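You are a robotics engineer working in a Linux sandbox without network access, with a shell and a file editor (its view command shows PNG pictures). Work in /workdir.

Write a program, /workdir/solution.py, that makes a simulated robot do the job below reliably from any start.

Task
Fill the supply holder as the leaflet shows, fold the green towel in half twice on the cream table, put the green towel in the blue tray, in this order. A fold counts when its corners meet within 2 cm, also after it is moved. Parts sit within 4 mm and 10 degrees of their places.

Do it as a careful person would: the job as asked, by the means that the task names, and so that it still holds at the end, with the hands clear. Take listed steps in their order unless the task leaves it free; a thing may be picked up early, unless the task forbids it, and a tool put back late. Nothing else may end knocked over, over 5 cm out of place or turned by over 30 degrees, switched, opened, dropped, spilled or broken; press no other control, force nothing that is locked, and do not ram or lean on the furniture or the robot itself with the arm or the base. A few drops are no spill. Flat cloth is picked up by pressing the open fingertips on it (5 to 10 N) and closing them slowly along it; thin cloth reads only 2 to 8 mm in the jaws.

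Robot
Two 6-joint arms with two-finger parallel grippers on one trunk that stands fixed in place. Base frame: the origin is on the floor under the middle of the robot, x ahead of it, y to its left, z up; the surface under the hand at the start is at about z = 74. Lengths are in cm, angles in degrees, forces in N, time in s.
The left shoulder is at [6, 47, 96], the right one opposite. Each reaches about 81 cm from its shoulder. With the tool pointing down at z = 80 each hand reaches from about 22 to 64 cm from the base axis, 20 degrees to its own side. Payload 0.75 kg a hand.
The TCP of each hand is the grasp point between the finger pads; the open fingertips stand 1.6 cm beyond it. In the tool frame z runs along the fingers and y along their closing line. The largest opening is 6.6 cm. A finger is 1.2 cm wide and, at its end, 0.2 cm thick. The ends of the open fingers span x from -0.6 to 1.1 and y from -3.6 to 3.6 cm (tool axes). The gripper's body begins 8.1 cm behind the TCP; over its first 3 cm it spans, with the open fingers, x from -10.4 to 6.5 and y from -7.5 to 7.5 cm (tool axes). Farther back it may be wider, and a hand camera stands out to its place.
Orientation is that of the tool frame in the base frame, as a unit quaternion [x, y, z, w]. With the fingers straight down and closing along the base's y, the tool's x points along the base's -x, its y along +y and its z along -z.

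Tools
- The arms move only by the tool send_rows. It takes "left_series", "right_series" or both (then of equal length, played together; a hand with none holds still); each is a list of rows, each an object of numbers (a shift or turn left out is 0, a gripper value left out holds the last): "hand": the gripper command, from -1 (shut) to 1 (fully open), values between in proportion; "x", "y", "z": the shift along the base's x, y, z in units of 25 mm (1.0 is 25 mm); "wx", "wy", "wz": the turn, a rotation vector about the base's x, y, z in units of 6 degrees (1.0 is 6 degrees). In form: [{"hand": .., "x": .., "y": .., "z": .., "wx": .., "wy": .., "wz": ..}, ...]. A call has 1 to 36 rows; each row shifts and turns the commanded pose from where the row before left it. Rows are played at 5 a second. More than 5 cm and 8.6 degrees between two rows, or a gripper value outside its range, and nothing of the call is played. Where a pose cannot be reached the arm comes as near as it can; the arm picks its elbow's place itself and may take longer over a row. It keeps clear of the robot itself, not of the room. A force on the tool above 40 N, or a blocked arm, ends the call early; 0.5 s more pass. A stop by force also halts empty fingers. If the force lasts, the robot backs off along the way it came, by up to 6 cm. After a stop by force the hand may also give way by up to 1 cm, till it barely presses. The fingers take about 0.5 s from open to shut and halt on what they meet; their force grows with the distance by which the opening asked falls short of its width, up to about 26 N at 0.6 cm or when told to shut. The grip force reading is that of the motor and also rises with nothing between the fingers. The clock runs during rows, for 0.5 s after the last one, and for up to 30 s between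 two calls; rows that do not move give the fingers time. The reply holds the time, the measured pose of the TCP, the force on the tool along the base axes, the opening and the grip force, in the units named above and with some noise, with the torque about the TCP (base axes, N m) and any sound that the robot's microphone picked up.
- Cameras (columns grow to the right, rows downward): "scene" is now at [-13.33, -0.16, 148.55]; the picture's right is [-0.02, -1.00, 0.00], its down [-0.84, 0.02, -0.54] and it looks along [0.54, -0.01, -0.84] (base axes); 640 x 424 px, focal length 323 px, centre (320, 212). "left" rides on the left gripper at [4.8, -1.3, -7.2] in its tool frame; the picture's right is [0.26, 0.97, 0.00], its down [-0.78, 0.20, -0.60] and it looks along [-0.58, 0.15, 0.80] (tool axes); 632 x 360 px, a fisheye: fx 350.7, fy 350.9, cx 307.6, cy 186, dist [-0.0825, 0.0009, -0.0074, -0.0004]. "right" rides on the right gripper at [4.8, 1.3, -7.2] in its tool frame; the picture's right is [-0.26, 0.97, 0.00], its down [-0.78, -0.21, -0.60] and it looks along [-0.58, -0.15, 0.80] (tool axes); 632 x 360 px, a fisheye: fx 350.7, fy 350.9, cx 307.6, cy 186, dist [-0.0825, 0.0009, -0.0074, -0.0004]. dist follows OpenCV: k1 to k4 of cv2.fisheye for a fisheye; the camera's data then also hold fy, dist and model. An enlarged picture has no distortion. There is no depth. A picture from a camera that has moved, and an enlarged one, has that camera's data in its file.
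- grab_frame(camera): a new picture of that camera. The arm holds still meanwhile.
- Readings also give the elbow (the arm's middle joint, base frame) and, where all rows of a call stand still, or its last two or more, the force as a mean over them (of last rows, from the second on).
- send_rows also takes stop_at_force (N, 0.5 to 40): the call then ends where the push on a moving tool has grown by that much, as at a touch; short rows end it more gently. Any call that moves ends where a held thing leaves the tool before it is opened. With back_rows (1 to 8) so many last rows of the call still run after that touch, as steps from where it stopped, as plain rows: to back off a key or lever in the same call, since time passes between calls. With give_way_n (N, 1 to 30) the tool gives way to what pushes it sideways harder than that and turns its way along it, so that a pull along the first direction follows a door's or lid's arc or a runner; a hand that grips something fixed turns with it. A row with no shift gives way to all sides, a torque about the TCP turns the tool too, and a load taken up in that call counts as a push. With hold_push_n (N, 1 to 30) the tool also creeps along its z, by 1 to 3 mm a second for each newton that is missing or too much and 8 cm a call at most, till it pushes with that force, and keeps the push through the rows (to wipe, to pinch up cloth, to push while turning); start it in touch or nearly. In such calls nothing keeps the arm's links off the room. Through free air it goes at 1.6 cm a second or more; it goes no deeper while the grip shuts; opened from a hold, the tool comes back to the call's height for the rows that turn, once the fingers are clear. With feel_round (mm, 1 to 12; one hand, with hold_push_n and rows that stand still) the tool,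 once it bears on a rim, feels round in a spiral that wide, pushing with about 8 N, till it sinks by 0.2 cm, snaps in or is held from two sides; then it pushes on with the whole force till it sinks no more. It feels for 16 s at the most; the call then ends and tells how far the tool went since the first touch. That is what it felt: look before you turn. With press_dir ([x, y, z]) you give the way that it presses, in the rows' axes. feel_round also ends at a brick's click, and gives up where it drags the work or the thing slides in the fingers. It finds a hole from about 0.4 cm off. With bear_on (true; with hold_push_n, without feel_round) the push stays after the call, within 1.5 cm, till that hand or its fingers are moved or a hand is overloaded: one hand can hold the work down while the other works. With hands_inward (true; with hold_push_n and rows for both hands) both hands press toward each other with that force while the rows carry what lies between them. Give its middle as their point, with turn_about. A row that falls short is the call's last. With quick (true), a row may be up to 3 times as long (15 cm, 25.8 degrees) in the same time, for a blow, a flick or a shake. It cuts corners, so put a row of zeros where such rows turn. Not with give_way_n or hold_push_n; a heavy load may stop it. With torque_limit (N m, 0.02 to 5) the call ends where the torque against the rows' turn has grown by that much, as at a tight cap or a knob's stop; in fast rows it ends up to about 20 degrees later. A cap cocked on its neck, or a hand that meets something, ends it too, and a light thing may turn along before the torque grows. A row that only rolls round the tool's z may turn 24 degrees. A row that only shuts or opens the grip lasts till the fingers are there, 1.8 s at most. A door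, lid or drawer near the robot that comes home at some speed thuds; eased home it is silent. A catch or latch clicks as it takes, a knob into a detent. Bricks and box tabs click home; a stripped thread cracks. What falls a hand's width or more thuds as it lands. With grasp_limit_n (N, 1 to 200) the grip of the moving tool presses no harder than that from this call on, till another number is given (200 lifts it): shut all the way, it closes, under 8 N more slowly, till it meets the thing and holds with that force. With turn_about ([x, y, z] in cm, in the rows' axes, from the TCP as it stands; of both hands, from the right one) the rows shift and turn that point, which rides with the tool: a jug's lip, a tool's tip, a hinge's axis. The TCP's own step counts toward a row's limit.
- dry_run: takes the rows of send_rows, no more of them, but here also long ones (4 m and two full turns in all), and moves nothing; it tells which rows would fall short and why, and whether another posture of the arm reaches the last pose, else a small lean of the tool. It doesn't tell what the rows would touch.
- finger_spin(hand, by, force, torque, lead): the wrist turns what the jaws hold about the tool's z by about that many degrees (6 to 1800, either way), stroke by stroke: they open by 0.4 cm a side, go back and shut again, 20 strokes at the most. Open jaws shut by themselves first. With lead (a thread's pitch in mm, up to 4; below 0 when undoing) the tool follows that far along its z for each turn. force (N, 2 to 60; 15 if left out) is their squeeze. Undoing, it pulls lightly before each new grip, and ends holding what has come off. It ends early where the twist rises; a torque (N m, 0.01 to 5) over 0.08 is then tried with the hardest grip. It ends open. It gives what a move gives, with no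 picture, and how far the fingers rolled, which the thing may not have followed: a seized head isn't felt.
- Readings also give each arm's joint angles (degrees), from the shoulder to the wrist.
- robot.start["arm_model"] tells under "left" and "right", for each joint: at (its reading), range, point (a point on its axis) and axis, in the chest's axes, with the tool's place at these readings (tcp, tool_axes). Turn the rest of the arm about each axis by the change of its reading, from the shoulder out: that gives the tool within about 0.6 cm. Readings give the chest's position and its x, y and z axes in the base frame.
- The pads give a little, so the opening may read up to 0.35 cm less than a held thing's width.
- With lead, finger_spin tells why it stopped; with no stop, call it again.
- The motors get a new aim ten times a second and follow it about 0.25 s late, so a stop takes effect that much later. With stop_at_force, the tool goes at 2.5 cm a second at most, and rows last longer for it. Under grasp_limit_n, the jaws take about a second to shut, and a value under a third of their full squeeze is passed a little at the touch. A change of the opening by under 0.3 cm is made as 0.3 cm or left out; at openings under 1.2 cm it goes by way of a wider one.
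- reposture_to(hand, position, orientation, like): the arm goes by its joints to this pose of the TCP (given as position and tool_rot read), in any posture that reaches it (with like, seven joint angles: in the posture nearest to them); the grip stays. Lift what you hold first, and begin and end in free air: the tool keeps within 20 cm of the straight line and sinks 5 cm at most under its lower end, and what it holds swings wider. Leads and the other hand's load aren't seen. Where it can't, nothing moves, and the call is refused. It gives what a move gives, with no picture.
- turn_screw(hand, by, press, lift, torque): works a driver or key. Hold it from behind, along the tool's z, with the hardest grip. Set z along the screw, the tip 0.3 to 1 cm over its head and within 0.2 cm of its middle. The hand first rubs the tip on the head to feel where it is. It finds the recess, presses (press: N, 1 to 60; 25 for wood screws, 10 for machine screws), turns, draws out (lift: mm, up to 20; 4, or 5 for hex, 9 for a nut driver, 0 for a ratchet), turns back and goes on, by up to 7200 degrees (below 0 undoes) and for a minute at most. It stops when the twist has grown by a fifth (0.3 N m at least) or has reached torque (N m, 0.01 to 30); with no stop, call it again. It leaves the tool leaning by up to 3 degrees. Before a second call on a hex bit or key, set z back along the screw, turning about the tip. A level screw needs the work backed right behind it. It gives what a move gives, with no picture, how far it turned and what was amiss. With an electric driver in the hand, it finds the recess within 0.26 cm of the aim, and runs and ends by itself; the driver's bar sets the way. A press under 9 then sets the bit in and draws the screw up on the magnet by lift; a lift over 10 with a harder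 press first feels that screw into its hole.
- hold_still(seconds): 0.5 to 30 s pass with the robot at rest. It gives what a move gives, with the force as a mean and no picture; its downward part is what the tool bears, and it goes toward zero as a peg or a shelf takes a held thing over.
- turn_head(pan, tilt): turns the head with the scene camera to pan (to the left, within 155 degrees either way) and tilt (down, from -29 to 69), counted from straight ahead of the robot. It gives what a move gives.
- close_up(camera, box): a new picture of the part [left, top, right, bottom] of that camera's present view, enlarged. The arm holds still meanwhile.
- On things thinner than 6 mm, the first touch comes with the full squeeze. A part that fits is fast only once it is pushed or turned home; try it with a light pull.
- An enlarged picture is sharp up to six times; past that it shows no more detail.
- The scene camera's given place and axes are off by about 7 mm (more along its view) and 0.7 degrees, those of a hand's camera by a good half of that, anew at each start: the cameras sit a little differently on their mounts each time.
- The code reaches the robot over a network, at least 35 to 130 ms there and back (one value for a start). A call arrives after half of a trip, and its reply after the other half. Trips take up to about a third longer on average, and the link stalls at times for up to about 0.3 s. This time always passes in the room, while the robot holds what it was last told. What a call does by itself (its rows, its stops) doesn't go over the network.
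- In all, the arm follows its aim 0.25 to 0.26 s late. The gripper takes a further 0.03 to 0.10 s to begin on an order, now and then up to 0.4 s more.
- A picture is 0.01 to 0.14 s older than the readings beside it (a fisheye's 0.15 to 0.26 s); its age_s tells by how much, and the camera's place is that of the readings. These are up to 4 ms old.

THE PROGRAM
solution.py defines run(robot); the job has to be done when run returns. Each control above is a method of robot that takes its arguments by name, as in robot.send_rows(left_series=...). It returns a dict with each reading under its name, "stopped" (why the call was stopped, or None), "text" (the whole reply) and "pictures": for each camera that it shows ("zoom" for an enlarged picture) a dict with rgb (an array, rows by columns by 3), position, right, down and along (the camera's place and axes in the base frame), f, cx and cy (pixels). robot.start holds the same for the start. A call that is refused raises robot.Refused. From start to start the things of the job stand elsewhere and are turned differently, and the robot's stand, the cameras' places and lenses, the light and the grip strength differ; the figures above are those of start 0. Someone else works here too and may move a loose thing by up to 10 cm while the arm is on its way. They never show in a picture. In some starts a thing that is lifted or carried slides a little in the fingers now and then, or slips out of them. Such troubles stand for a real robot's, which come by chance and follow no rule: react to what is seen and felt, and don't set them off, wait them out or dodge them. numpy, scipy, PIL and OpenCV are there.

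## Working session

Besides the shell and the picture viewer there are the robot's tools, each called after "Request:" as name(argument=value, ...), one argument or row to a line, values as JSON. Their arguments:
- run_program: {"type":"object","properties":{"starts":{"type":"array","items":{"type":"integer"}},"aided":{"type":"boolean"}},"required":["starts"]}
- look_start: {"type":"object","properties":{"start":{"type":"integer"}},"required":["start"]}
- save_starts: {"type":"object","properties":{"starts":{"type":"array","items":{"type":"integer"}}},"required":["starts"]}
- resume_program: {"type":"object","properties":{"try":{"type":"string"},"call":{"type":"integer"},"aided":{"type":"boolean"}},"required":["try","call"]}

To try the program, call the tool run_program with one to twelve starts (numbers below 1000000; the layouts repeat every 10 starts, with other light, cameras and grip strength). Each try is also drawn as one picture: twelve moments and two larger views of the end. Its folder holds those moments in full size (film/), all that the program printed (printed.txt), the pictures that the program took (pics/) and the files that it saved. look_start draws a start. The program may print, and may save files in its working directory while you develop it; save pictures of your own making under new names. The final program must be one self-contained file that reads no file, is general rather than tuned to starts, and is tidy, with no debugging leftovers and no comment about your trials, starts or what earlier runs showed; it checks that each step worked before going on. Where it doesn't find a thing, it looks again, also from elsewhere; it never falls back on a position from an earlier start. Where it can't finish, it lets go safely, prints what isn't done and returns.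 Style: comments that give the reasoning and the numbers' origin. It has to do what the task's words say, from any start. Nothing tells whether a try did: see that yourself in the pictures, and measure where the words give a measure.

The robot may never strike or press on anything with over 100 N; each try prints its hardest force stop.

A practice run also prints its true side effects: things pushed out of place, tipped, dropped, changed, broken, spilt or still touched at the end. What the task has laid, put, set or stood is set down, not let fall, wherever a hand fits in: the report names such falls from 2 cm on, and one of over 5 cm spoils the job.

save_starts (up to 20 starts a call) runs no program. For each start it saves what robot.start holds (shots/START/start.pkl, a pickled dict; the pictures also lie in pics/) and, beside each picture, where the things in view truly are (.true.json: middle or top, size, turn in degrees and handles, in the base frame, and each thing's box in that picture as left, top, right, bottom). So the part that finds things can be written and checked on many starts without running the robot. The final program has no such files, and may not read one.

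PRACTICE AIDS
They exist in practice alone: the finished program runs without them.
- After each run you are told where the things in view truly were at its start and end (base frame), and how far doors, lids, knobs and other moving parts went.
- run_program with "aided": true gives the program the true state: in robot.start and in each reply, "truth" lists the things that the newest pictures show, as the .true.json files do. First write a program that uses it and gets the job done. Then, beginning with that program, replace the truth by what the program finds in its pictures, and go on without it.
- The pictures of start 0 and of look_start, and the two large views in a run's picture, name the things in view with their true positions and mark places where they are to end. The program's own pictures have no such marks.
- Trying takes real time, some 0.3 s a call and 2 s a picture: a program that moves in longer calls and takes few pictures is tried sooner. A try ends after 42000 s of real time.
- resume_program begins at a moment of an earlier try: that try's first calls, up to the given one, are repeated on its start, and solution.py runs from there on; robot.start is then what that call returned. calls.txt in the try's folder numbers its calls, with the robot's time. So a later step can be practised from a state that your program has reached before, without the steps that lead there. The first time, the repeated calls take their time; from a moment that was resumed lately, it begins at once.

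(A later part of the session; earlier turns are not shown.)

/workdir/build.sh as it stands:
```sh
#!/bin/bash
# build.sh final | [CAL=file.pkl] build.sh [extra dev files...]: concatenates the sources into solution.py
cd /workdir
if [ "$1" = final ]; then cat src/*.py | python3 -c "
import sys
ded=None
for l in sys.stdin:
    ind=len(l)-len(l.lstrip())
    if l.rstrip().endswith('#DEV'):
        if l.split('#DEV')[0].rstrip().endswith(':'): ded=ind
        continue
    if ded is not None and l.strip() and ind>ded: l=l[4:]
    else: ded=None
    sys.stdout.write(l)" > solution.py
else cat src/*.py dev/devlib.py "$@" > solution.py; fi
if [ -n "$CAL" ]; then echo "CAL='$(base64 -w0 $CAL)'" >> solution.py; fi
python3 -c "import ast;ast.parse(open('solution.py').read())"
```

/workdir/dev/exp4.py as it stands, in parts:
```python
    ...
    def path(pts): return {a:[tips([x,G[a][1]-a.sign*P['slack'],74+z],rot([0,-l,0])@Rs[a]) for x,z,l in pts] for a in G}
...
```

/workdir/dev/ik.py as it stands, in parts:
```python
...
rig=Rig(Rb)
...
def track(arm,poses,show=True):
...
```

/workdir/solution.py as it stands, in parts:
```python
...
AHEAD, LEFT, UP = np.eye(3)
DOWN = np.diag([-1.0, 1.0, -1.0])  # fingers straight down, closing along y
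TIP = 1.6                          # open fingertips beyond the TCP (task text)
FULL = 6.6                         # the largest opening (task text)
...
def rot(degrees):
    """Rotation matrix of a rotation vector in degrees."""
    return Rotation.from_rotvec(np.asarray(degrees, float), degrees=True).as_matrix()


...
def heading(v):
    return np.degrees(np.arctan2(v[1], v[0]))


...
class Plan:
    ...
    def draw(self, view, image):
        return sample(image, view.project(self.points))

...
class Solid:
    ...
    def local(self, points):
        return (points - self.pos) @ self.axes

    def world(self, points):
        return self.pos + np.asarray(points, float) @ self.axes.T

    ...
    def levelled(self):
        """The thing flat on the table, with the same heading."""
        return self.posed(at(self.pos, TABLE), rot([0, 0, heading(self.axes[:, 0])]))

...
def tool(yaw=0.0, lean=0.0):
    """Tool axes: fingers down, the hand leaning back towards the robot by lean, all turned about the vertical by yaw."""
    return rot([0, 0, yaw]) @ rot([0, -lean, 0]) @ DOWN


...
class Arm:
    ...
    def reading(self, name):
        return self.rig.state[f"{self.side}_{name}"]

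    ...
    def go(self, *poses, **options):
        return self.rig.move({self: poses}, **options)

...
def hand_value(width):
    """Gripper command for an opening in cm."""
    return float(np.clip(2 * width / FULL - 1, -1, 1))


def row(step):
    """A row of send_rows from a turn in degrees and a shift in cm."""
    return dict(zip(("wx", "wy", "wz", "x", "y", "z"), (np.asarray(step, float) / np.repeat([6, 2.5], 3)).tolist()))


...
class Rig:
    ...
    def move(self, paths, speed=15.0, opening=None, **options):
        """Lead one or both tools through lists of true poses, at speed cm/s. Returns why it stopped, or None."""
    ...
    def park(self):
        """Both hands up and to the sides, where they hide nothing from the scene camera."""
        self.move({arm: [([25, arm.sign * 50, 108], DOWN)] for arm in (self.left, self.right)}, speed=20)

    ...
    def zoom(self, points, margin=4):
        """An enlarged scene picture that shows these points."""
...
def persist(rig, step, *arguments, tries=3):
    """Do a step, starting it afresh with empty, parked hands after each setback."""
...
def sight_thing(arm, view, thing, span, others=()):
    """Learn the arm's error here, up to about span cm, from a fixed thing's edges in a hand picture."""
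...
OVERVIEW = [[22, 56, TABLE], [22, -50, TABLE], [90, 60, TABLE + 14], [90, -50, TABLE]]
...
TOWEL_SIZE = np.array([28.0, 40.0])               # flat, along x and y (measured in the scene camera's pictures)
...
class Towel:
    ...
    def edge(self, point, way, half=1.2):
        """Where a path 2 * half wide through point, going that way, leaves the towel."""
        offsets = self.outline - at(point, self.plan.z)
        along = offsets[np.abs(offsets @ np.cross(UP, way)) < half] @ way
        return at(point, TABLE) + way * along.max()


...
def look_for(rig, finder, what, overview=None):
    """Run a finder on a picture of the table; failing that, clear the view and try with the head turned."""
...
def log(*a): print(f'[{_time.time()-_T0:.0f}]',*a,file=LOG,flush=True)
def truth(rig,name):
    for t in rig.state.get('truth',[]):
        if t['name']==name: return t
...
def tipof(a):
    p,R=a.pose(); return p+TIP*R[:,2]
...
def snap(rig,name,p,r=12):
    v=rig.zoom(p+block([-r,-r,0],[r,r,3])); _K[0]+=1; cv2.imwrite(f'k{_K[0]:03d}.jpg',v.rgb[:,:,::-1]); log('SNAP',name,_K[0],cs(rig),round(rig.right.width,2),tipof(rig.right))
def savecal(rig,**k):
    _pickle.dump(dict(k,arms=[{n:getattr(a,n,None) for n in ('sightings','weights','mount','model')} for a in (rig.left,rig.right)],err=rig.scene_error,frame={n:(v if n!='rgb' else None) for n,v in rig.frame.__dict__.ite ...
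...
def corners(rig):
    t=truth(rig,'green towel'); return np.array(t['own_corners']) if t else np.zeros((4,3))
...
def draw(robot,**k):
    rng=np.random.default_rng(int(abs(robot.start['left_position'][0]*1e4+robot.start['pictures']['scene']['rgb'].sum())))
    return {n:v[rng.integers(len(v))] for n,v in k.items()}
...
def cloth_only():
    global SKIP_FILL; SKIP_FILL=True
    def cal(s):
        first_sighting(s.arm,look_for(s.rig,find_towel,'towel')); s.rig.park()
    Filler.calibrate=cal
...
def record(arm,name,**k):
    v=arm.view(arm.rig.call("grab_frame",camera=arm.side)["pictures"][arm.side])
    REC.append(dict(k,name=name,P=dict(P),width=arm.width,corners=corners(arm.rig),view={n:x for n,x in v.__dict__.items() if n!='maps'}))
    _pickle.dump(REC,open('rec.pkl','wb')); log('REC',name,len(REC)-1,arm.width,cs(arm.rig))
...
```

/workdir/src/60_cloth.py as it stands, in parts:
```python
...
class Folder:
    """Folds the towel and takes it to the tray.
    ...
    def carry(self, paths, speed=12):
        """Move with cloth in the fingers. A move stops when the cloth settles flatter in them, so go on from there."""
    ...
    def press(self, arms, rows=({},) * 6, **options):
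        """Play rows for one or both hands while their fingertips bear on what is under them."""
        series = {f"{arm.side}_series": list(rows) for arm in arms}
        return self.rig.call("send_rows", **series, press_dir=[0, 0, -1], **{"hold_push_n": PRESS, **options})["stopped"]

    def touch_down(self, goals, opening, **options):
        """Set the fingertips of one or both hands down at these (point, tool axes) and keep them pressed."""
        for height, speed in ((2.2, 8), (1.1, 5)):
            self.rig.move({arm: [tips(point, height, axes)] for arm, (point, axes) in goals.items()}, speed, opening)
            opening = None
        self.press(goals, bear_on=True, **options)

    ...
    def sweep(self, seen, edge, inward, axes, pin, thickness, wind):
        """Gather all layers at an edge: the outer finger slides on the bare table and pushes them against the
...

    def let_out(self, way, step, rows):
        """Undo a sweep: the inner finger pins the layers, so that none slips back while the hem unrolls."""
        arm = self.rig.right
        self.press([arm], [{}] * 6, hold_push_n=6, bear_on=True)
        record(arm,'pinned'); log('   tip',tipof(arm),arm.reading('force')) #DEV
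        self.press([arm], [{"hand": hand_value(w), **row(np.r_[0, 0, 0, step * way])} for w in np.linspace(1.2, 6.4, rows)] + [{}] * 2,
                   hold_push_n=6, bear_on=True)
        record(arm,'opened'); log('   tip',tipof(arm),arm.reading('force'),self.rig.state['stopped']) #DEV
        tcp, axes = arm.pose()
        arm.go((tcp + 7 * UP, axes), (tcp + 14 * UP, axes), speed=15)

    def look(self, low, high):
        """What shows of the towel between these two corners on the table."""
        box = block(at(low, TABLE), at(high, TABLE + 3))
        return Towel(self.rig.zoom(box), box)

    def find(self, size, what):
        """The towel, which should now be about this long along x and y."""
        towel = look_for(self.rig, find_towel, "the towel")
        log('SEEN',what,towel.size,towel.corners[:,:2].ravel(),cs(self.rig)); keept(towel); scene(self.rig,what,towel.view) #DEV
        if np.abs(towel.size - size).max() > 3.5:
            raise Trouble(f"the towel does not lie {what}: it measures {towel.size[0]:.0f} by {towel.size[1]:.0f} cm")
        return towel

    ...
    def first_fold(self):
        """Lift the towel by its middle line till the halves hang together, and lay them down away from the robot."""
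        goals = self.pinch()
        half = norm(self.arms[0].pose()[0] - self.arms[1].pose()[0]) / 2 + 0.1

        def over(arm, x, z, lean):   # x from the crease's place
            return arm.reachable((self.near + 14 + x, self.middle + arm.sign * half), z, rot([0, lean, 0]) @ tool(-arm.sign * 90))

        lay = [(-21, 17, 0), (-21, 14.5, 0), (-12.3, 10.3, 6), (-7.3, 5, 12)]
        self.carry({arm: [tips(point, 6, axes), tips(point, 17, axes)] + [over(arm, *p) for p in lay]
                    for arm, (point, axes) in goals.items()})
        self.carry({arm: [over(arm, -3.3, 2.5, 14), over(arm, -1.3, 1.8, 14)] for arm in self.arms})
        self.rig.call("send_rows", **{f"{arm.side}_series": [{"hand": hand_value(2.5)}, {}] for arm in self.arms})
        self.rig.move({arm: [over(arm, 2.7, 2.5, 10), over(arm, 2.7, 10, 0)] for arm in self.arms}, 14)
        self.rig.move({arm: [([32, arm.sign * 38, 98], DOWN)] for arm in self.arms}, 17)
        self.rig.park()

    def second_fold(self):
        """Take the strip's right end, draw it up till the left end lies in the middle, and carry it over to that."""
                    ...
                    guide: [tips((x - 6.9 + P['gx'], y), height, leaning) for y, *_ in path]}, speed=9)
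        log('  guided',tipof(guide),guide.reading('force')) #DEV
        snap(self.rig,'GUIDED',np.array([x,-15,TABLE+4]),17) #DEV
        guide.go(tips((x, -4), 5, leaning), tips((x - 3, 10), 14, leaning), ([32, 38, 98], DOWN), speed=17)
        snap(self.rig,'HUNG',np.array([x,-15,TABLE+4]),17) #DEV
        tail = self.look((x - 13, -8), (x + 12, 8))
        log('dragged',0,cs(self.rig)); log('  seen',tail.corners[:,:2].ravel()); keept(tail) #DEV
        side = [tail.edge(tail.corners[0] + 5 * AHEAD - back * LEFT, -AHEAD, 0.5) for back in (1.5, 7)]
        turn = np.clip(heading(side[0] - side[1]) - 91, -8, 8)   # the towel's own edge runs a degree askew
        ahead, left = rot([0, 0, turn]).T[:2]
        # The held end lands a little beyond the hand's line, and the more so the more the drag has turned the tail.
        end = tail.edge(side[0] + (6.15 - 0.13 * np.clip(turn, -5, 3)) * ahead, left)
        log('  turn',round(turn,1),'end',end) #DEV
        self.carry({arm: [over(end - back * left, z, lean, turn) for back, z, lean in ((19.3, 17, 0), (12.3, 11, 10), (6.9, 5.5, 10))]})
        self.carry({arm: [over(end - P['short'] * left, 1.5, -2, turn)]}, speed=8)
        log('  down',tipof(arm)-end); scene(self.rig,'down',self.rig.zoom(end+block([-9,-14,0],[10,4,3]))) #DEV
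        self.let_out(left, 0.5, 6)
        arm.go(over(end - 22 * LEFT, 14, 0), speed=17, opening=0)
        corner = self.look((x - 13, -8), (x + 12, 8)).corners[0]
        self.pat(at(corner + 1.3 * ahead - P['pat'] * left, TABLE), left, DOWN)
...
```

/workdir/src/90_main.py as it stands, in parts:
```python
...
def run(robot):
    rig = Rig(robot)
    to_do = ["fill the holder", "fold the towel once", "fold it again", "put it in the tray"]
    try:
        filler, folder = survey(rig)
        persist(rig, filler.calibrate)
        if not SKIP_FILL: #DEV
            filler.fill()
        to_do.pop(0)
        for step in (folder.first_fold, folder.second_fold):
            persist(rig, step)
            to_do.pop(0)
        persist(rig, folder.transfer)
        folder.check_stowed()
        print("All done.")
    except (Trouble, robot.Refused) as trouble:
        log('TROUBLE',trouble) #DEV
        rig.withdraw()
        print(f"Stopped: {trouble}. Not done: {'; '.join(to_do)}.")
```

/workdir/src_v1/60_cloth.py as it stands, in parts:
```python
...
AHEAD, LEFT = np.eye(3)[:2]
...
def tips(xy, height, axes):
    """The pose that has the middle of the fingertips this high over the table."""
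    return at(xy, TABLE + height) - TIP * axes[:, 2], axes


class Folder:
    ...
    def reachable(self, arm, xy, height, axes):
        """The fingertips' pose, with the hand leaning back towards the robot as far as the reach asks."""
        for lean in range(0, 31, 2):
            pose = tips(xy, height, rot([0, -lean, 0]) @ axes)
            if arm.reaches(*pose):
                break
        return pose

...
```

```bash
cd /workdir && cat dev/ik.py dev/lib.py dev/mock.py && grep -n "class Tray" -A28 src/15_things.py && sed -n 1,131p src/30_calib.py
```

```text
import sys,pickle,numpy as np
sys.path.insert(0,'/workdir')
src=''.join(open(f'/workdir/src/{n}').read() for n in ('10_geometry.py','20_robot.py'))
exec(src)
np.set_printoptions(precision=1,suppress=True,linewidth=200)
class Rb: start=pickle.load(open('/workdir/shots/1/start.pkl','rb'))
rig=Rig(Rb)
def tips(p,R): return (np.asarray(p,float)-TIP*R[:,2],R)
def track(arm,poses,show=True):
    ang=np.array(arm.reading('joint angles'),float); p0,R0,_=arm._kinematics(ang); out=[]
    for p1,R1 in poses:
        w=rotvec(R1@R0.T)
        for s in np.linspace(0,1,12)[1:]:
            pos,axes=p0+(p1-p0)*s,rot(w*s)@R0
            for _ in range(30):
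                tcp,tool,J=arm._kinematics(ang); miss=np.r_[rotvec(axes@tool.T),pos-tcp]
                if norm(miss)<.05: break
                st=np.linalg.solve(J.T@J+1e-4*np.eye(6),J.T@miss); ang[arm.JOINTS]+=st/max(1,abs(st).max()/10)
        p0,R0=p1,R1; out.append(ang.copy())
        if show: print(p1,ang,round(norm(miss),1))
    return out
if __name__=='__main__':
    for fl in (0,180):
      for xt in (40,55):
        print('flip',fl,xt)
        T=lambda x,y,z,yaw,l=0:tips([x+xt-45,y,74+z],rot([0,0,yaw])@rot([l,0,0])@rot([0,0,fl])@DOWN)
        pre=[T(38,-10,15,-90*(fl>0)+180*(fl>0)*0,0)] if False else []
        if fl: pre=[tips([38,-10,90],rot([0,0,90])@DOWN)]
        track(rig.right,pre+[T(38,-3,0,0,4),T(46,-16,24,-45,10),T(54,-34,23,-90,15),T(49,-34,12,-90,30),T(44,-34,8,-90,40),T(40,-34,5.5,-90,48)])
import sys,glob,pickle,json,time
sys.path.insert(0,'/workdir/dev')
from off import load,save
for _f in sorted(glob.glob('/workdir/src/[1-8]*.py')): exec(compile(open(_f).read(),_f,'exec'))
np.set_printoptions(precision=2,suppress=True,linewidth=200)
def mkview(d):
    v=View.__new__(View); v.__dict__.update(d); v.maps={}; return v
def grid(ims,cols,f='/workdir/pics/a.png',scale=1):
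    h=max(i.shape[0] for i in ims);w=max(i.shape[1] for i in ims)
    ims=[np.dstack([i]*3) if i.ndim==2 else i for i in ims]
    ims=[cv2.copyMakeBorder(i.astype('u1'),0,h-i.shape[0],0,w-i.shape[1],0) for i in ims]
    ims+=[ims[0]*0]*(-len(ims)%cols)
    m=np.vstack([np.hstack(ims[i:i+cols]) for i in range(0,len(ims),cols)])
    save(f,cv2.resize(m,None,fx=scale,fy=scale,interpolation=cv2.INTER_AREA))
def dots(im,uv,col=(0,255,255),r=0.7):
    for a in np.asarray(uv).reshape(-1,2):
        if np.all(np.abs(a)<5000): cv2.circle(im,(int(a[0]*16),int(a[1]*16)),int(r*16),col,-1,cv2.LINE_AA,4)
    return im
CC=dict(cream=(120,110,60),white=(255,255,255),wood=(200,90,200),green=(0,255,0),blue=(0,80,255),red=(255,0,0),yellow=(255,255,0),orange=(255,140,0))
def classes(v): return sum(colour_map(v,k)[...,None]*np.array(c) for k,c in CC.items()).clip(0,255)
"""Smoke test of solution.py's cloth steps with a kinematic dummy robot (no physics)."""
import pickle,os,copy,sys,numpy as np
from scipy.spatial.transform import Rotation as Ro
src=open('/workdir/solution.py').read(); start=pickle.load(open('/workdir/shots/1/start.pkl','rb'))
os.makedirs('/tmp/mock',exist_ok=True); os.chdir('/tmp/mock')
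G={'__name__':'sol'}; exec(compile(src,'solution.py','exec'),G)
class Robot:
    class Refused(Exception): pass
    def __init__(s):
        s.start=start; s.st={k:copy.deepcopy(v) for k,v in start.items() if k!='pictures'}; s.n=0
        s.st['truth']=[dict(name='green towel',own_corners=np.zeros((4,3)).tolist(),top_z=75,lies_open=1),dict(name='blue tray',centre=[45,-33,75])]
    def reply(s,**k): s.n+=1; return dict(s.st,stopped=None,text='',**k)
    def send_rows(s,left_series=None,right_series=None,**o):
        for side,rows in (('left',left_series),('right',right_series)):
            if rows is None: continue
            assert 1<=len(rows)<=36,len(rows)
            for r in rows:
                d=np.array([r.get(k,0) for k in 'xyz'])*2.5; w=np.array([r.get(k,0) for k in('wx','wy','wz')])*6
                assert np.isfinite(d).all() and np.linalg.norm(d)<=5 and np.linalg.norm(w)<=8.6,(d,w)
                s.st[side+'_position']=(s.st[side+'_position']+d).tolist()
                s.st[side+'_tool_rot']=(Ro.from_rotvec(np.radians(w))*Ro.from_quat(s.st[side+'_tool_rot'])).as_quat().tolist()
                if 'hand' in r: assert -1<=r['hand']<=1; s.st[side+'_grip_width']=max(0.6,(r['hand']+1)*3.3)
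        return s.reply()
    def dry_run(s,**k): return s.reply()
    def hold_still(s,**k): return s.reply()
    def turn_head(s,**k): return s.reply()
    def grab_frame(s,camera): return s.reply(pictures={camera:start['pictures'][camera]})
    def close_up(s,camera,box): return s.reply(pictures={'zoom':start['pictures'][camera]})
real=G['Folder'].find
G['Folder'].find=lambda self,size,what,*a,**k: G['look_for'](self.rig,G['find_towel'],'towel')
G['sight_towel']=G['sight_thing']=lambda *a,**k: True
G['first_sighting']=G['check_unmoved']=lambda *a,**k: None
G['Arm'].rows=lambda self,steps:[G['row'](s) for s in steps]
G['Folder'].check_stowed=lambda s: None
def survey(rig):
    rig.aim_head(0,55); ov=rig.zoom(G['OVERVIEW']); tray=G['look_for'](rig,G['find_tray'],'tray')
    class F:
        def __init__(s): s.arm,s.rig=rig.left,rig
        def calibrate(s): pass
        def fill(s): pass
    return F(),G['Folder'](rig,30,tray)
G['survey']=survey
r=Robot(); G['run'](r); print('mock ok, calls',r.n)
144:class Tray(Solid):
145-    """The blue tray, its origin in the middle of its foot and x along its length."""
146-
147-    HALF, HEIGHT, WALL, FLOOR = np.array([13.0, 10.0]), 3.5, 0.3, 0.4
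148-
149-    def gap(self, points):
150-        hollow = box_gap(points, at(self.WALL - self.HALF, self.FLOOR), at(self.HALF - self.WALL, 99))
151-        return np.maximum(box_gap(points, at(-self.HALF, 0), at(self.HALF, self.HEIGHT)), -hollow)
152-
153-    def edges(self, eye):
154-        corners = self.HALF * [[1, 1], [1, -1], [-1, -1], [-1, 1], [1, 1]]
155-        return np.vstack([line(at(a, z), at(b, z), 0.5) for a, b in zip(corners, corners[1:]) for z in (0, self.HEIGHT)])
156-
157-
158-# ---------------------------------------------------------------- seeing
159-
160-# Hue (degrees), saturation and brightness (table = 1) of each colour, once the picture is balanced on the table.
161-COLOURS = {"red": ((-25, 10), (0.42, 2), (0.2, 9)), "orange": ((15, 34), (0.6, 2), (0.3, 9)),
162-           "yellow": ((38, 58), (0.56, 2), (0.4, 9)), "green": ((100, 170), (0.3, 2), (0.12, 9)),
163-           "blue": ((198, 238), (0.33, 2), (0.15, 9)), "wood": ((17, 38), (0.4, 0.7), (0.25, 1.0)),
164-           "black": ((-99, 999), (-1, 0.5), (-1, 0.42)), "white": ((-99, 999), (-1, 0.19), (0.6, 9)),
165-           "cream": ((28, 62), (0.15, 0.37), (0.55, 1.5))}
166-CREAM, PAPER = np.array([1.0, 0.93, 0.75]), np.array([1.1, 1.05, 0.96])   # table and leaflet in the same light
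167-
168-
169-def table_colour(view):
170-    """Exposure and colour cast differ between pictures; the bare table is the commonest pale yellowish tone."""
171-    uv = np.dstack(np.meshgrid(np.arange(0, view.size[0], 4), np.arange(0, view.size[1], 4)))
172-    rgb = view.rgb[::4, ::4].astype(np.float32)

# ---------------------------------------------------------------- where the hands truly are

def greenness(rgb):
    """How far green exceeds both other colours: about 0.16 on the towel's checks, 0 on table and tray."""
    c = blur(rgb, 0.7)
    return np.clip((c[..., 1] - np.maximum(c[..., 0], c[..., 2])) / (c.sum(2) + 30), 0, 1)


def finger_mask(arm, view, margin=9):
    """The pixels of a hand picture that the fingers or the lens's dark corners may hide."""
    mask = np.zeros(view.rgb.shape[:2], np.uint8)
    for rings in finger_rings(arm.width):
        uv = view.project(view.tcp + rings @ view.tool.T)
        for near, far in zip(uv, uv[1:]):
            cv2.fillConvexPoly(mask, cv2.convexHull(np.vstack([near, far]).astype(np.int32)), 1)
    pixels = np.dstack(np.meshgrid(np.arange(view.size[0]), np.arange(view.size[1])))
    return cv2.dilate(mask | (norm(pixels - view.centre) > 312), disc(margin))


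def find_mount(arm, views):
    """The hand camera's true less given place, from where the open fingertips show; None if they don't.

    The views have different backgrounds, so only the black fingers are dark in all of them.
    """
    view = views[-1]
    tips = view.tcp + np.array([[0.6, s * (arm.width / 2 + 0.06), TIP] for s in (-1, 1)]) @ view.tool.T
    value, seen = np.max([blur(v.rgb, 1.0).max(2) for v in views], axis=0), []
    for tip, side in zip(tips, (-1, 1)):
        expected = view.project(tip)
        u, v = view.project(tip + view.tool @ [0.0, side * 0.9, -2.6]).astype(int)  # well inside that finger
        dark = (value < 1.4 * np.percentile(value[v - 15:v + 16, u - 15:u + 16], 40) + 20).astype(np.uint8)
        labels = cv2.connectedComponents(dark & cv2.dilate(cv2.morphologyEx(dark, cv2.MORPH_OPEN, disc(4)), disc(4)))[1]
        finger = np.bincount(labels[v - 15:v + 16, u - 15:u + 16].ravel(), minlength=2)[1:].argmax() + 1
        pixels = np.argwhere(labels == finger)[:, ::-1]
        pixels = pixels[norm(pixels - expected) < 55]
        if len(pixels) < 100:
            return None
        outward = unit(view.project(tip + view.tool @ [0.1, -side * 0.04, 0]) - expected)
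        seen.append(pixels[np.argsort(pixels @ outward)[-3:]].mean(0))
    fit = least_squares(lambda d: (view.project(tips - view.tool @ d) - seen).ravel(), np.zeros(3))
    return fit.x if np.abs(fit.fun).max() < 3 and norm(fit.x) < 1.8 else None


def match_towel(view, mask, plan, pattern, span):
    """Move a hand camera till its picture of the flat towel matches pattern (greenness on plan).

    All turns up to span degrees are tried, since the checks repeat. Returns (correlation, change).
    """
    uv = np.dstack(np.meshgrid(np.arange(6, view.size[0] - 6, 4), np.arange(4, view.size[1] - 4, 4))).reshape(-1, 2)
    uv = uv[(mask[uv[:, 1], uv[:, 0]] == 0) & (view.rays(uv)[:, 2] < -0.55)]
    rays, green, tcp = view.rays(uv), greenness(view.rgb), view.tcp

    def standard(values):
        return (values - values.mean(-1, keepdims=True)) / (values.std(-1, keepdims=True) + 1e-6)

    def hits(change, every):
        turn = rot(change[:3])
        origin, d = tcp + turn @ (view.pos - tcp) + change[3:], rays[::every] @ turn.T
        return plan.index(origin + d * (plan.z - origin[2]) / d[:, 2:])

    def refine(change, reference, seen, every):
        def misfit(x):
            return standard(sample(reference, hits(x, every))) - seen

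        def slopes(x):  # wide differences: the look-up resolves 1/32 pixel only
            return np.column_stack([(misfit(x + e) - misfit(x - e)) / (2 * e.max())
                                    for e in np.diag([0.1] * 3 + [0.03] * 3)])
        fit = least_squares(misfit, change, slopes, loss="soft_l1", f_scale=0.5, max_nfev=25, x_scale=[3] * 3 + [1] * 3)
        return 1 - np.mean(fit.fun ** 2) / 2, fit.x

    coarse, seen = blur(pattern, 0.35 / plan.cell), standard(sample(blur(green, 4), uv[::5]))
    shifts = np.array(list(itertools.product(np.arange(-2, 2.1), repeat=2)))
    candidates = []
    for turn in itertools.product(np.arange(-span, span + 0.1, 2), repeat=3):
        scores = standard(sample(coarse, hits(np.r_[turn, 0, 0, 0], 5) + shifts[:, None] / plan.cell)) @ seen
        candidates.append((scores.max(), np.r_[turn, shifts[scores.argmax()], 0]))
    candidates.sort(key=lambda c: -c[0])
    _, best = max((refine(c, coarse, seen, 5) for _, c in candidates[:8]), key=lambda c: c[0])
    return refine(best, blur(pattern, 0.1 / plan.cell), standard(sample(blur(green, 1), uv)), 1)


def sight_towel(arm, towel):
    """Learn the arm's error here from a hand picture of the flat towel. False if the towel doesn't match."""
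    view = arm.look()
    check_unmoved(arm.rig, towel.view, towel.outline, "green", "towel")
    score, change = match_towel(view, finger_mask(arm, view), towel.plan, towel.pattern, 3 if arm.sightings else 9)
    if score > 0.8:
        arm.correct(change)
    log('sight',arm.side,round(score,2),change) #DEV
    return score > 0.8


def first_sighting(arm, towel):
    """Find the hand camera's mount and then the arm's error, over the middle of the flat towel."""
    views = []
    for ahead, aside in ((-7, 2), (-10, 5), (-10, 12), (-5, 8), (-12, 0)):
        arm.go(arm.reachable(towel.middle + [ahead, arm.sign * aside, 0], 14, DOWN), speed=17, opening=FULL)
        if arm.mount is None:
            views.append(arm.look())
            arm.mount = find_mount(arm, views) if len(views) > 1 else None
            log('mount',arm.side,len(views),arm.mount) #DEV
        if arm.mount is not None and sight_towel(arm, towel):
            return
    if not sight_towel(arm, towel):
        raise Setback(f"the {arm.side} hand's camera does not recognise the towel")


def sight_thing(arm, view, thing, span, others=()):
    """Learn the arm's error here, up to about span cm, from a fixed thing's edges in a hand picture."""
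    mask = finger_mask(arm, view)
    start = rough_shift(view, thing, span, others, mask)
    spread = np.array([1.5, 1.5, 1.5, 0.5, 0.5, 0.4]) * span
    change, share = align(view, thing, spread, (12, 8, 5, 3, 2, 2), view.tcp, start, others, mask)
    log(' thing',type(thing).__name__,change,round(share,2),len(seen_edges(view,thing,others,mask)[0])) #DEV
    keep(view,[thing.moved(change,view.tcp)]+list(others[-1:]),others[:-1],mask) #DEV
    if share > 0.4:
        arm.correct(-change)
    return share > 0.4


def check_unmoved(rig, before, points, colour, name):
    """Someone else may have moved the thing round these points since the scene picture before was taken.
    Its colour then shows where there was none; a hand that is now in the way only hides some of it."""
    plan = Plan(points.min(0) - 2.5, points.max(0) + 2.5, 0.2, TABLE)
    now = rig.zoom(block(plan.points[0, 0], plan.points[-1, -1]))
    was = cv2.dilate(plan.draw(before, colour_map(before, colour)), disc(2)) > 0.1
    new = (plan.draw(now, colour_map(now, colour)) > 0.7) & ~was & before.inside(before.project(plan.points))
    log('  new',name,round(new.sum()*plan.cell**2,1)) #DEV
    if new.sum() * plan.cell ** 2 > 8:
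        raise Setback(f"the {name} has been moved")
```

```bash
cd /workdir && python3 - <<'E'
s=open('src/60_cloth.py').read()
s=s.replace('''        self.rig.move({arm: [([32, arm.sign * 38, 98], DOWN)] for arm in self.arms}, 17)
        self.rig.park()

    def second_fold''','''        self.retire()

    def retire(self):
        """Park both hands by way of the table's near side, well clear of the holder."""
        self.rig.move({arm: [([32, arm.sign * 38, 98], DOWN)] for arm in self.arms}, 17)
        self.rig.park()

    def smooth_crease(self):
        """The first crease stands as a stiff tube, which would buckle aside in the second fold: press it flatter."""
        strip = self.find(TOWEL_SIZE / [2, 1], "folded once")
        ahead, left = strip.axes.T[:2]
        self.rig.move({arm: [([32, arm.sign * 38, 98], DOWN)] for arm in self.arms}, 17, FULL)
        for offsets in ((14, -5), (9.5, -9.5), (5, -14)):
            spots = [strip.edge(strip.middle + y * left, -ahead, 3) + 13.2 * ahead for y in offsets]
            goals = {arm: (spot, arm.reachable(spot, 2, tool(heading(ahead)))[1]) for arm, spot in zip(self.arms, spots)}
            above = {arm: [tips(spot, 5, axes)] for arm, (spot, axes) in goals.items()}
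            self.rig.move(above, 17)
            self.touch_down(goals, None, hold_push_n=12)
            self.rig.move(above, 12)
        self.retire()

    def second_fold''')
s=s.replace("(6.15 - 0.13 * np.clip(turn, -5, 3)) * ahead","(6.2 - 0.03 * turn) * ahead")
s=s.replace("turn = np.clip(heading(side[0] - side[1]) - 91, -8, 8)","turn = np.clip(heading(side[0] - side[1]) - 91, -12, 12)")
s=s.replace("        record(arm,'opened'); log('   tip',tipof(arm),arm.reading('force'),self.rig.state['stopped']) #DEV\n        tcp, axes = arm.pose()\n        arm.go((tcp + 7 * UP, axes), (tcp + 14 * UP, axes), speed=15)\n",
"        record(arm,'opened'); log('   tip',tipof(arm),arm.reading('force'),self.rig.state['stopped']) #DEV\n        tcp, axes = arm.pose()\n        arm.go((tcp + 7 * UP, axes), (tcp + rise * UP, axes), speed=15)\n        return tcp + TIP * axes[:, 2] + arm.width / 2 * way\n")
s=s.replace("def let_out(self, way, step, rows):","def let_out(self, way, step, rows, rise=14):")
open('src/60_cloth.py','w').write(s)
s=open('src/90_main.py').read()
s=s.replace('''        for step in (folder.first_fold, folder.second_fold):
            persist(rig, step)
            to_do.pop(0)
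''','''        persist(rig, folder.first_fold)
        to_do.pop(0)
        folder.smooth_crease()
        persist(rig, folder.second_fold)
        to_do.pop(0)
''')
open('src/90_main.py','w').write(s)
E
cat > dev/exp47.py <<'E'
_run=run
def transfer(self):
    arm = self.rig.right
    self.find(TOWEL_SIZE / 2, "folded twice")
    savecal(self.rig,edge=self.near-2)
    overview = self.rig.zoom(OVERVIEW)
    tray = look_for(self.rig, find_tray, "the tray", overview).levelled()
    way, side = tray.axes.T[:2]
    def pose(xy, z, yaw, lean=0):
        return arm.reachable(xy, z, rot([0, 0, heading(way)]) @ rot([0, -lean, 0]) @ tool(yaw))
    T5=P['mode']=='T5'
    spot=tray.world([3,4,0] if T5 else [-5, -5, 0])
    for z in (14, 7):
        arm.go(pose(spot, z, 0 if T5 else 90), speed=17)
        sight_thing(arm, arm.look(), tray, 1.2)
    arm.go(pose(spot, 16, 0 if T5 else 90), ([32, -38, 98], DOWN), speed=17)
    pack = self.find(TOWEL_SIZE / 2, "folded twice")
    ahead, left = pack.axes.T[:2]
    log('TRAY',tray.pos,truth(self.rig,'blue tray'))
    def tap(p,axes,force=6):
        floor=0.4
        arm.go(tips(p,floor+3.5,axes),speed=12,opening=0); arm.go(tips(p,floor+1.4,axes),speed=6)
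        self.press([arm], hold_push_n=force, bear_on=True); log('   pat',tipof(arm)-p); record(arm,'pat')
        arm.go(tips(p,floor+3.5,axes),speed=12)
    if T5:
        end=pack.edge(pack.corners[0]+3*ahead-P['d5']*left,-ahead)
        arm.go(tips(end+[3,-10,0],14,tool(60)),speed=17)
        self.sweep(pack,end,ahead,tool(heading(ahead)+90),5.5,0.5,0.7)
        s=arm.pose()[0]
        def ps(xy,z,yaw,roll): return arm.reachable(xy,z,rot([0,0,yaw])@rot([roll,0,0])@tool(90))
        y0=heading(ahead); y1=heading(way)-90; R=P['roll']
        self.carry({arm:[ps(s+[0.5,-1,0],5,y0,8),ps(s+[2,-4,0],12,y0,0.6*R)]}); snap(self.rig,'LIFT',s+[3,-8,0],16)
        self.carry({arm:[ps(s+[3,-8,0],24,y0,R)]}); record(arm,'hung'); snap(self.rig,'HUNG',s+[3,-8,10],16)
        lay=[(-8,-6,25,1),(-8,-6,20,1),(-4,-1,16,.8),(0.5,3,11,.6),(4.5,5.3,6,.33),(7,6.2,2,0)]
        lay=[ps(tray.world([a,b,0]),z,y1,k*R) for a,b,z,k in lay]
        self.carry({arm:[ps((s+lay[0][0])/2+[4,-3,0],26,(y0+y1)/2,R)]+lay[:2]}); snap(self.rig,'TOUCH',tray.pos+[0,0,6],16)
        self.carry({arm:lay[2:4]}); snap(self.rig,'HALF',tray.pos+[0,0,3],16)
        self.carry({arm:lay[4:5]}); self.carry({arm:lay[5:]},speed=8); snap(self.rig,'DOWN',tray.pos,16)
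        F=self.let_out(-side,0.37,8,8); record(arm,'lifted')
        for o in (2.2,3.8): tap(F+o*side+0.5*way,lay[-1][1])
    else:
        end = pack.edge(pack.corners[0] + P['d'] * ahead, left)
        self.sweep(pack, end, -left, arm.reachable(end, 0, tool(heading(ahead)))[1], P['pin'], 0.5, P['wind'])
        start = arm.pose()[0]
        lay = [(9.5, 22, 15), (9, 17, 20), (4.5, 11.5, 25), (-1, 7, 25), (-7.5, 3.8, 10), (-9.2, 2, 0)]
        lay = [pose(tray.pos + x * way + (P['d'] - 6.8) * side, z, 90, lean) for x, z, lean in lay]
        self.carry({arm: [pose(start, 7, 0), pose(start - 5 * LEFT, 22, 0)]})
        record(arm,'hung')
        self.carry({arm: [pose((start + lay[0][0]) / 2, 24, 45, 10)] + lay[:2]})
        self.carry({arm: lay[2:5]})
        self.carry({arm: lay[5:]}, speed=8)
        F=self.let_out(way, 0.37, 8, 8); log('  F',tray.local(F))
        record(arm,'lifted'); F=F-0.8*side; R=lay[-1][1]
        if P['mode']=='pats':
            for o in (1.8,3.2,4.4): tap(F-o*way,R)
        else:
            p=F-0.2*way
            arm.go(tips(p,3.9,R),speed=12,opening=0); arm.go(tips(p,1.8,R),speed=6)
            self.press([arm], hold_push_n=4, bear_on=True); record(arm,'pat')
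            self.press([arm], [{"hand": hand_value(w), **row(np.r_[0, 0, 0, -0.2 * way])} for w in np.linspace(0.8, 6.4, 9)] + [{}] * 2,hold_push_n=4, bear_on=True)
            log('   spread',tipof(arm)-p,arm.width,arm.reading('force'),self.rig.state['stopped']); record(arm,'spread')
    tcp,R=arm.pose(); arm.go((tcp+6*UP,R),speed=12); record(arm,'patted')
    arm.go(pose(tray.pos, 16, 0 if T5 else 90), speed=17)
    self.rig.park()
    snap(self.rig,'END',tray.pos)
Folder.transfer=transfer
def run(robot):
    global P; cloth_only()
    P=draw(robot,mode=['pats','spread','T5'],roll=[30,50],d5=[3.3],gx=[6.0],xs=[0.],slack=[2.0],short=[3.6],pin2=[5.3],wind2=[0.3],thick2=[0.11],pat=[1.8],d=[2.4],pin=[6.25],wind=[1.5]); log('VAR',{k:P[k] for k in('mode','roll')})
    _run(robot)
E
./build.sh dev/exp47.py && python3 dev/mock.py && sed "s/mode=\['pats','spread','T5'\]/mode=['T5']/" solution.py > /tmp/s1.py && for m in T5 pats spread; do sed -i -E "s/mode=\[[^]]*\]/mode=['$m']/" solution.py; python3 dev/mock.py; done; ./build.sh dev/exp47.py
python3 - <<'E'
import sys; sys.path.insert(0,'/workdir/dev')
exec(open('/workdir/dev/ik.py').read().split("if __name__")[0])
for R in (30,50):
  for xt in (40,55):
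    print(R,xt)
    ps=lambda x,y,z,yaw,roll: tips([x,y,74+z],rot([0,0,yaw])@rot([roll,0,0])@tool(90))
    x0=max(xt-17,32)+5
    track(rig.right,[tips([x0,-13,88],tool(60)),ps(x0,-3,0,0,0),ps(x0+3,-11,24,0,R),ps((x0+xt-8)/2+4,-24,26,-45,R)]+[ps(xt+a,-33+b,z,-90,k*R) for a,b,z,k in [(-8,-6,25,1),(-8,-6,20,1),(0.5,3,11,.6),(7,6.2,2,0)]])
E
```

```text
All done.
mock ok, calls 139
All done.
mock ok, calls 139
All done.
mock ok, calls 136
All done.
mock ok, calls 127
30 40
[ 37.  -13.   89.6] [ 47.7  25.    0.   86.6  -0.   68.4 -12.4] 0.0
[37.  -3.  75.6] [ 54.8  52.1   0.   66.1  -0.   61.8 -35.2] 0.0
[ 40.  -11.8  99.4] [ 36.6  14.2   0.   89.2  27.4  60.7 -63.7] 0.0
[ 37.9 -24.6 101.4] [ 31.7 -10.7   0.  116.    9.2  45.8 -18.1] 0.0
[ 31.2 -39.  100.4] [ 27.7 -34.6   0.  136.9 -17.1  51.9  35.2] 0.0
[ 31.2 -39.   95.4] [ 27.7 -30.8   0.  144.7 -20.7  41.   40.3] 0.0
[ 40.  -30.   86.5] [ 31.4   7.4   0.  123.1 -16.2  35.1  43.5] 0.0
[ 47.  -26.8  77.6] [26.2 36.3  0.  93.3  0.1 50.5 26.1] 0.0
30 55
[ 43.  -13.   89.6] [ 42.6  33.1   0.   72.9  -0.   74.  -17.5] 0.0
[43.  -3.  75.6] [ 49.9  60.9   0.   48.1  -0.   71.  -40.1] 0.0
[ 46.  -11.8  99.4] [ 32.2  23.9   0.   74.5  27.3  67.1 -65.4] 0.0
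[ 48.4 -24.6 101.4] [ 23.5   6.4   0.   96.   13.8  50.2 -27.9] 0.0
[ 46.2 -39.  100.4] [ 14.8  -6.4   0.  113.5 -10.5  44.3  20.4] 0.0
[ 46.2 -39.   95.4] [ 14.8  -2.8   0.  119.7 -13.   34.7  23.5] 0.0
[ 55.  -30.   86.5] [21.6 28.5  0.  89.4 -9.1 45.7 27. ] 0.0
[ 62.  -26.8  77.6] [19.8 66.7  0.  32.6  0.  80.8 19.8] 0.0
50 40
[ 37.  -13.   89.6] [ 47.7  25.    0.   86.6  -0.   68.4 -12.4] 0.0
[37.  -3.  75.6] [ 54.8  52.1   0.   66.1  -0.   61.8 -35.2] 0.0
[ 40.  -12.2  99. ] [ 29.8  11.5   0.  102.8  57.1  52.3 -91.7] 0.0
[ 37.6 -24.9 101. ] [ 28.5 -18.    0.  132.6  37.9  20.7 -46.9] 0.0
[ 30.8 -39.  100. ] [ 40.1 -43.2   0.  150.8 -48.5  41.2  68.8] 0.0
[ 30.8 -39.   95. ] [ 40.1 -36.7   0.  158.4 -63.9  33.3  88.1] 0.0
[ 39.7 -30.   86.4] [ 35.6   4.8   0.  131.5 -43.7  24.9  72.7] 0.0
[ 47.  -26.8  77.6] [26.2 36.3  0.  93.2  0.  50.5 26.1] 0.0
50 55
[ 43.  -13.   89.6] [ 42.6  33.1   0.   72.9  -0.   74.  -17.5] 0.0
[43.  -3.  75.6] [ 49.9  60.9   0.   48.1  -0.   71.  -40.1] 0.0
[ 46.  -12.2  99. ] [ 25.9  20.8   0.   88.8  54.3  57.9 -89.5] 0.0
[ 48.1 -24.9 101. ] [ 19.8  -0.2   0.  114.1  46.6  26.6 -60.3] 0.0
[ 45.8 -39.  100. ] [ 18.1 -13.    0.  130.2 -44.7  19.7  54.8] 0.0
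[ 45.8 -39.   95. ] [ 18.1  -7.1   0.  135.5 -77.4  14.   88.9] 0.0
[ 54.7 -30.   86.4] [ 23.7  24.2   0.  100.9 -24.2  29.3  42.2] 0.0
[ 62.  -26.8  77.6] [19.8 66.6  0.  32.7  0.  80.7 19.8] 0.0
```

```bash
cd /workdir && sed -i 's/roll=\[30,50\]/roll=[25,40]/' dev/exp47.py && ./build.sh dev/exp47.py && python3 dev/mock.py
```

```text
All done.
mock ok, calls 139
```

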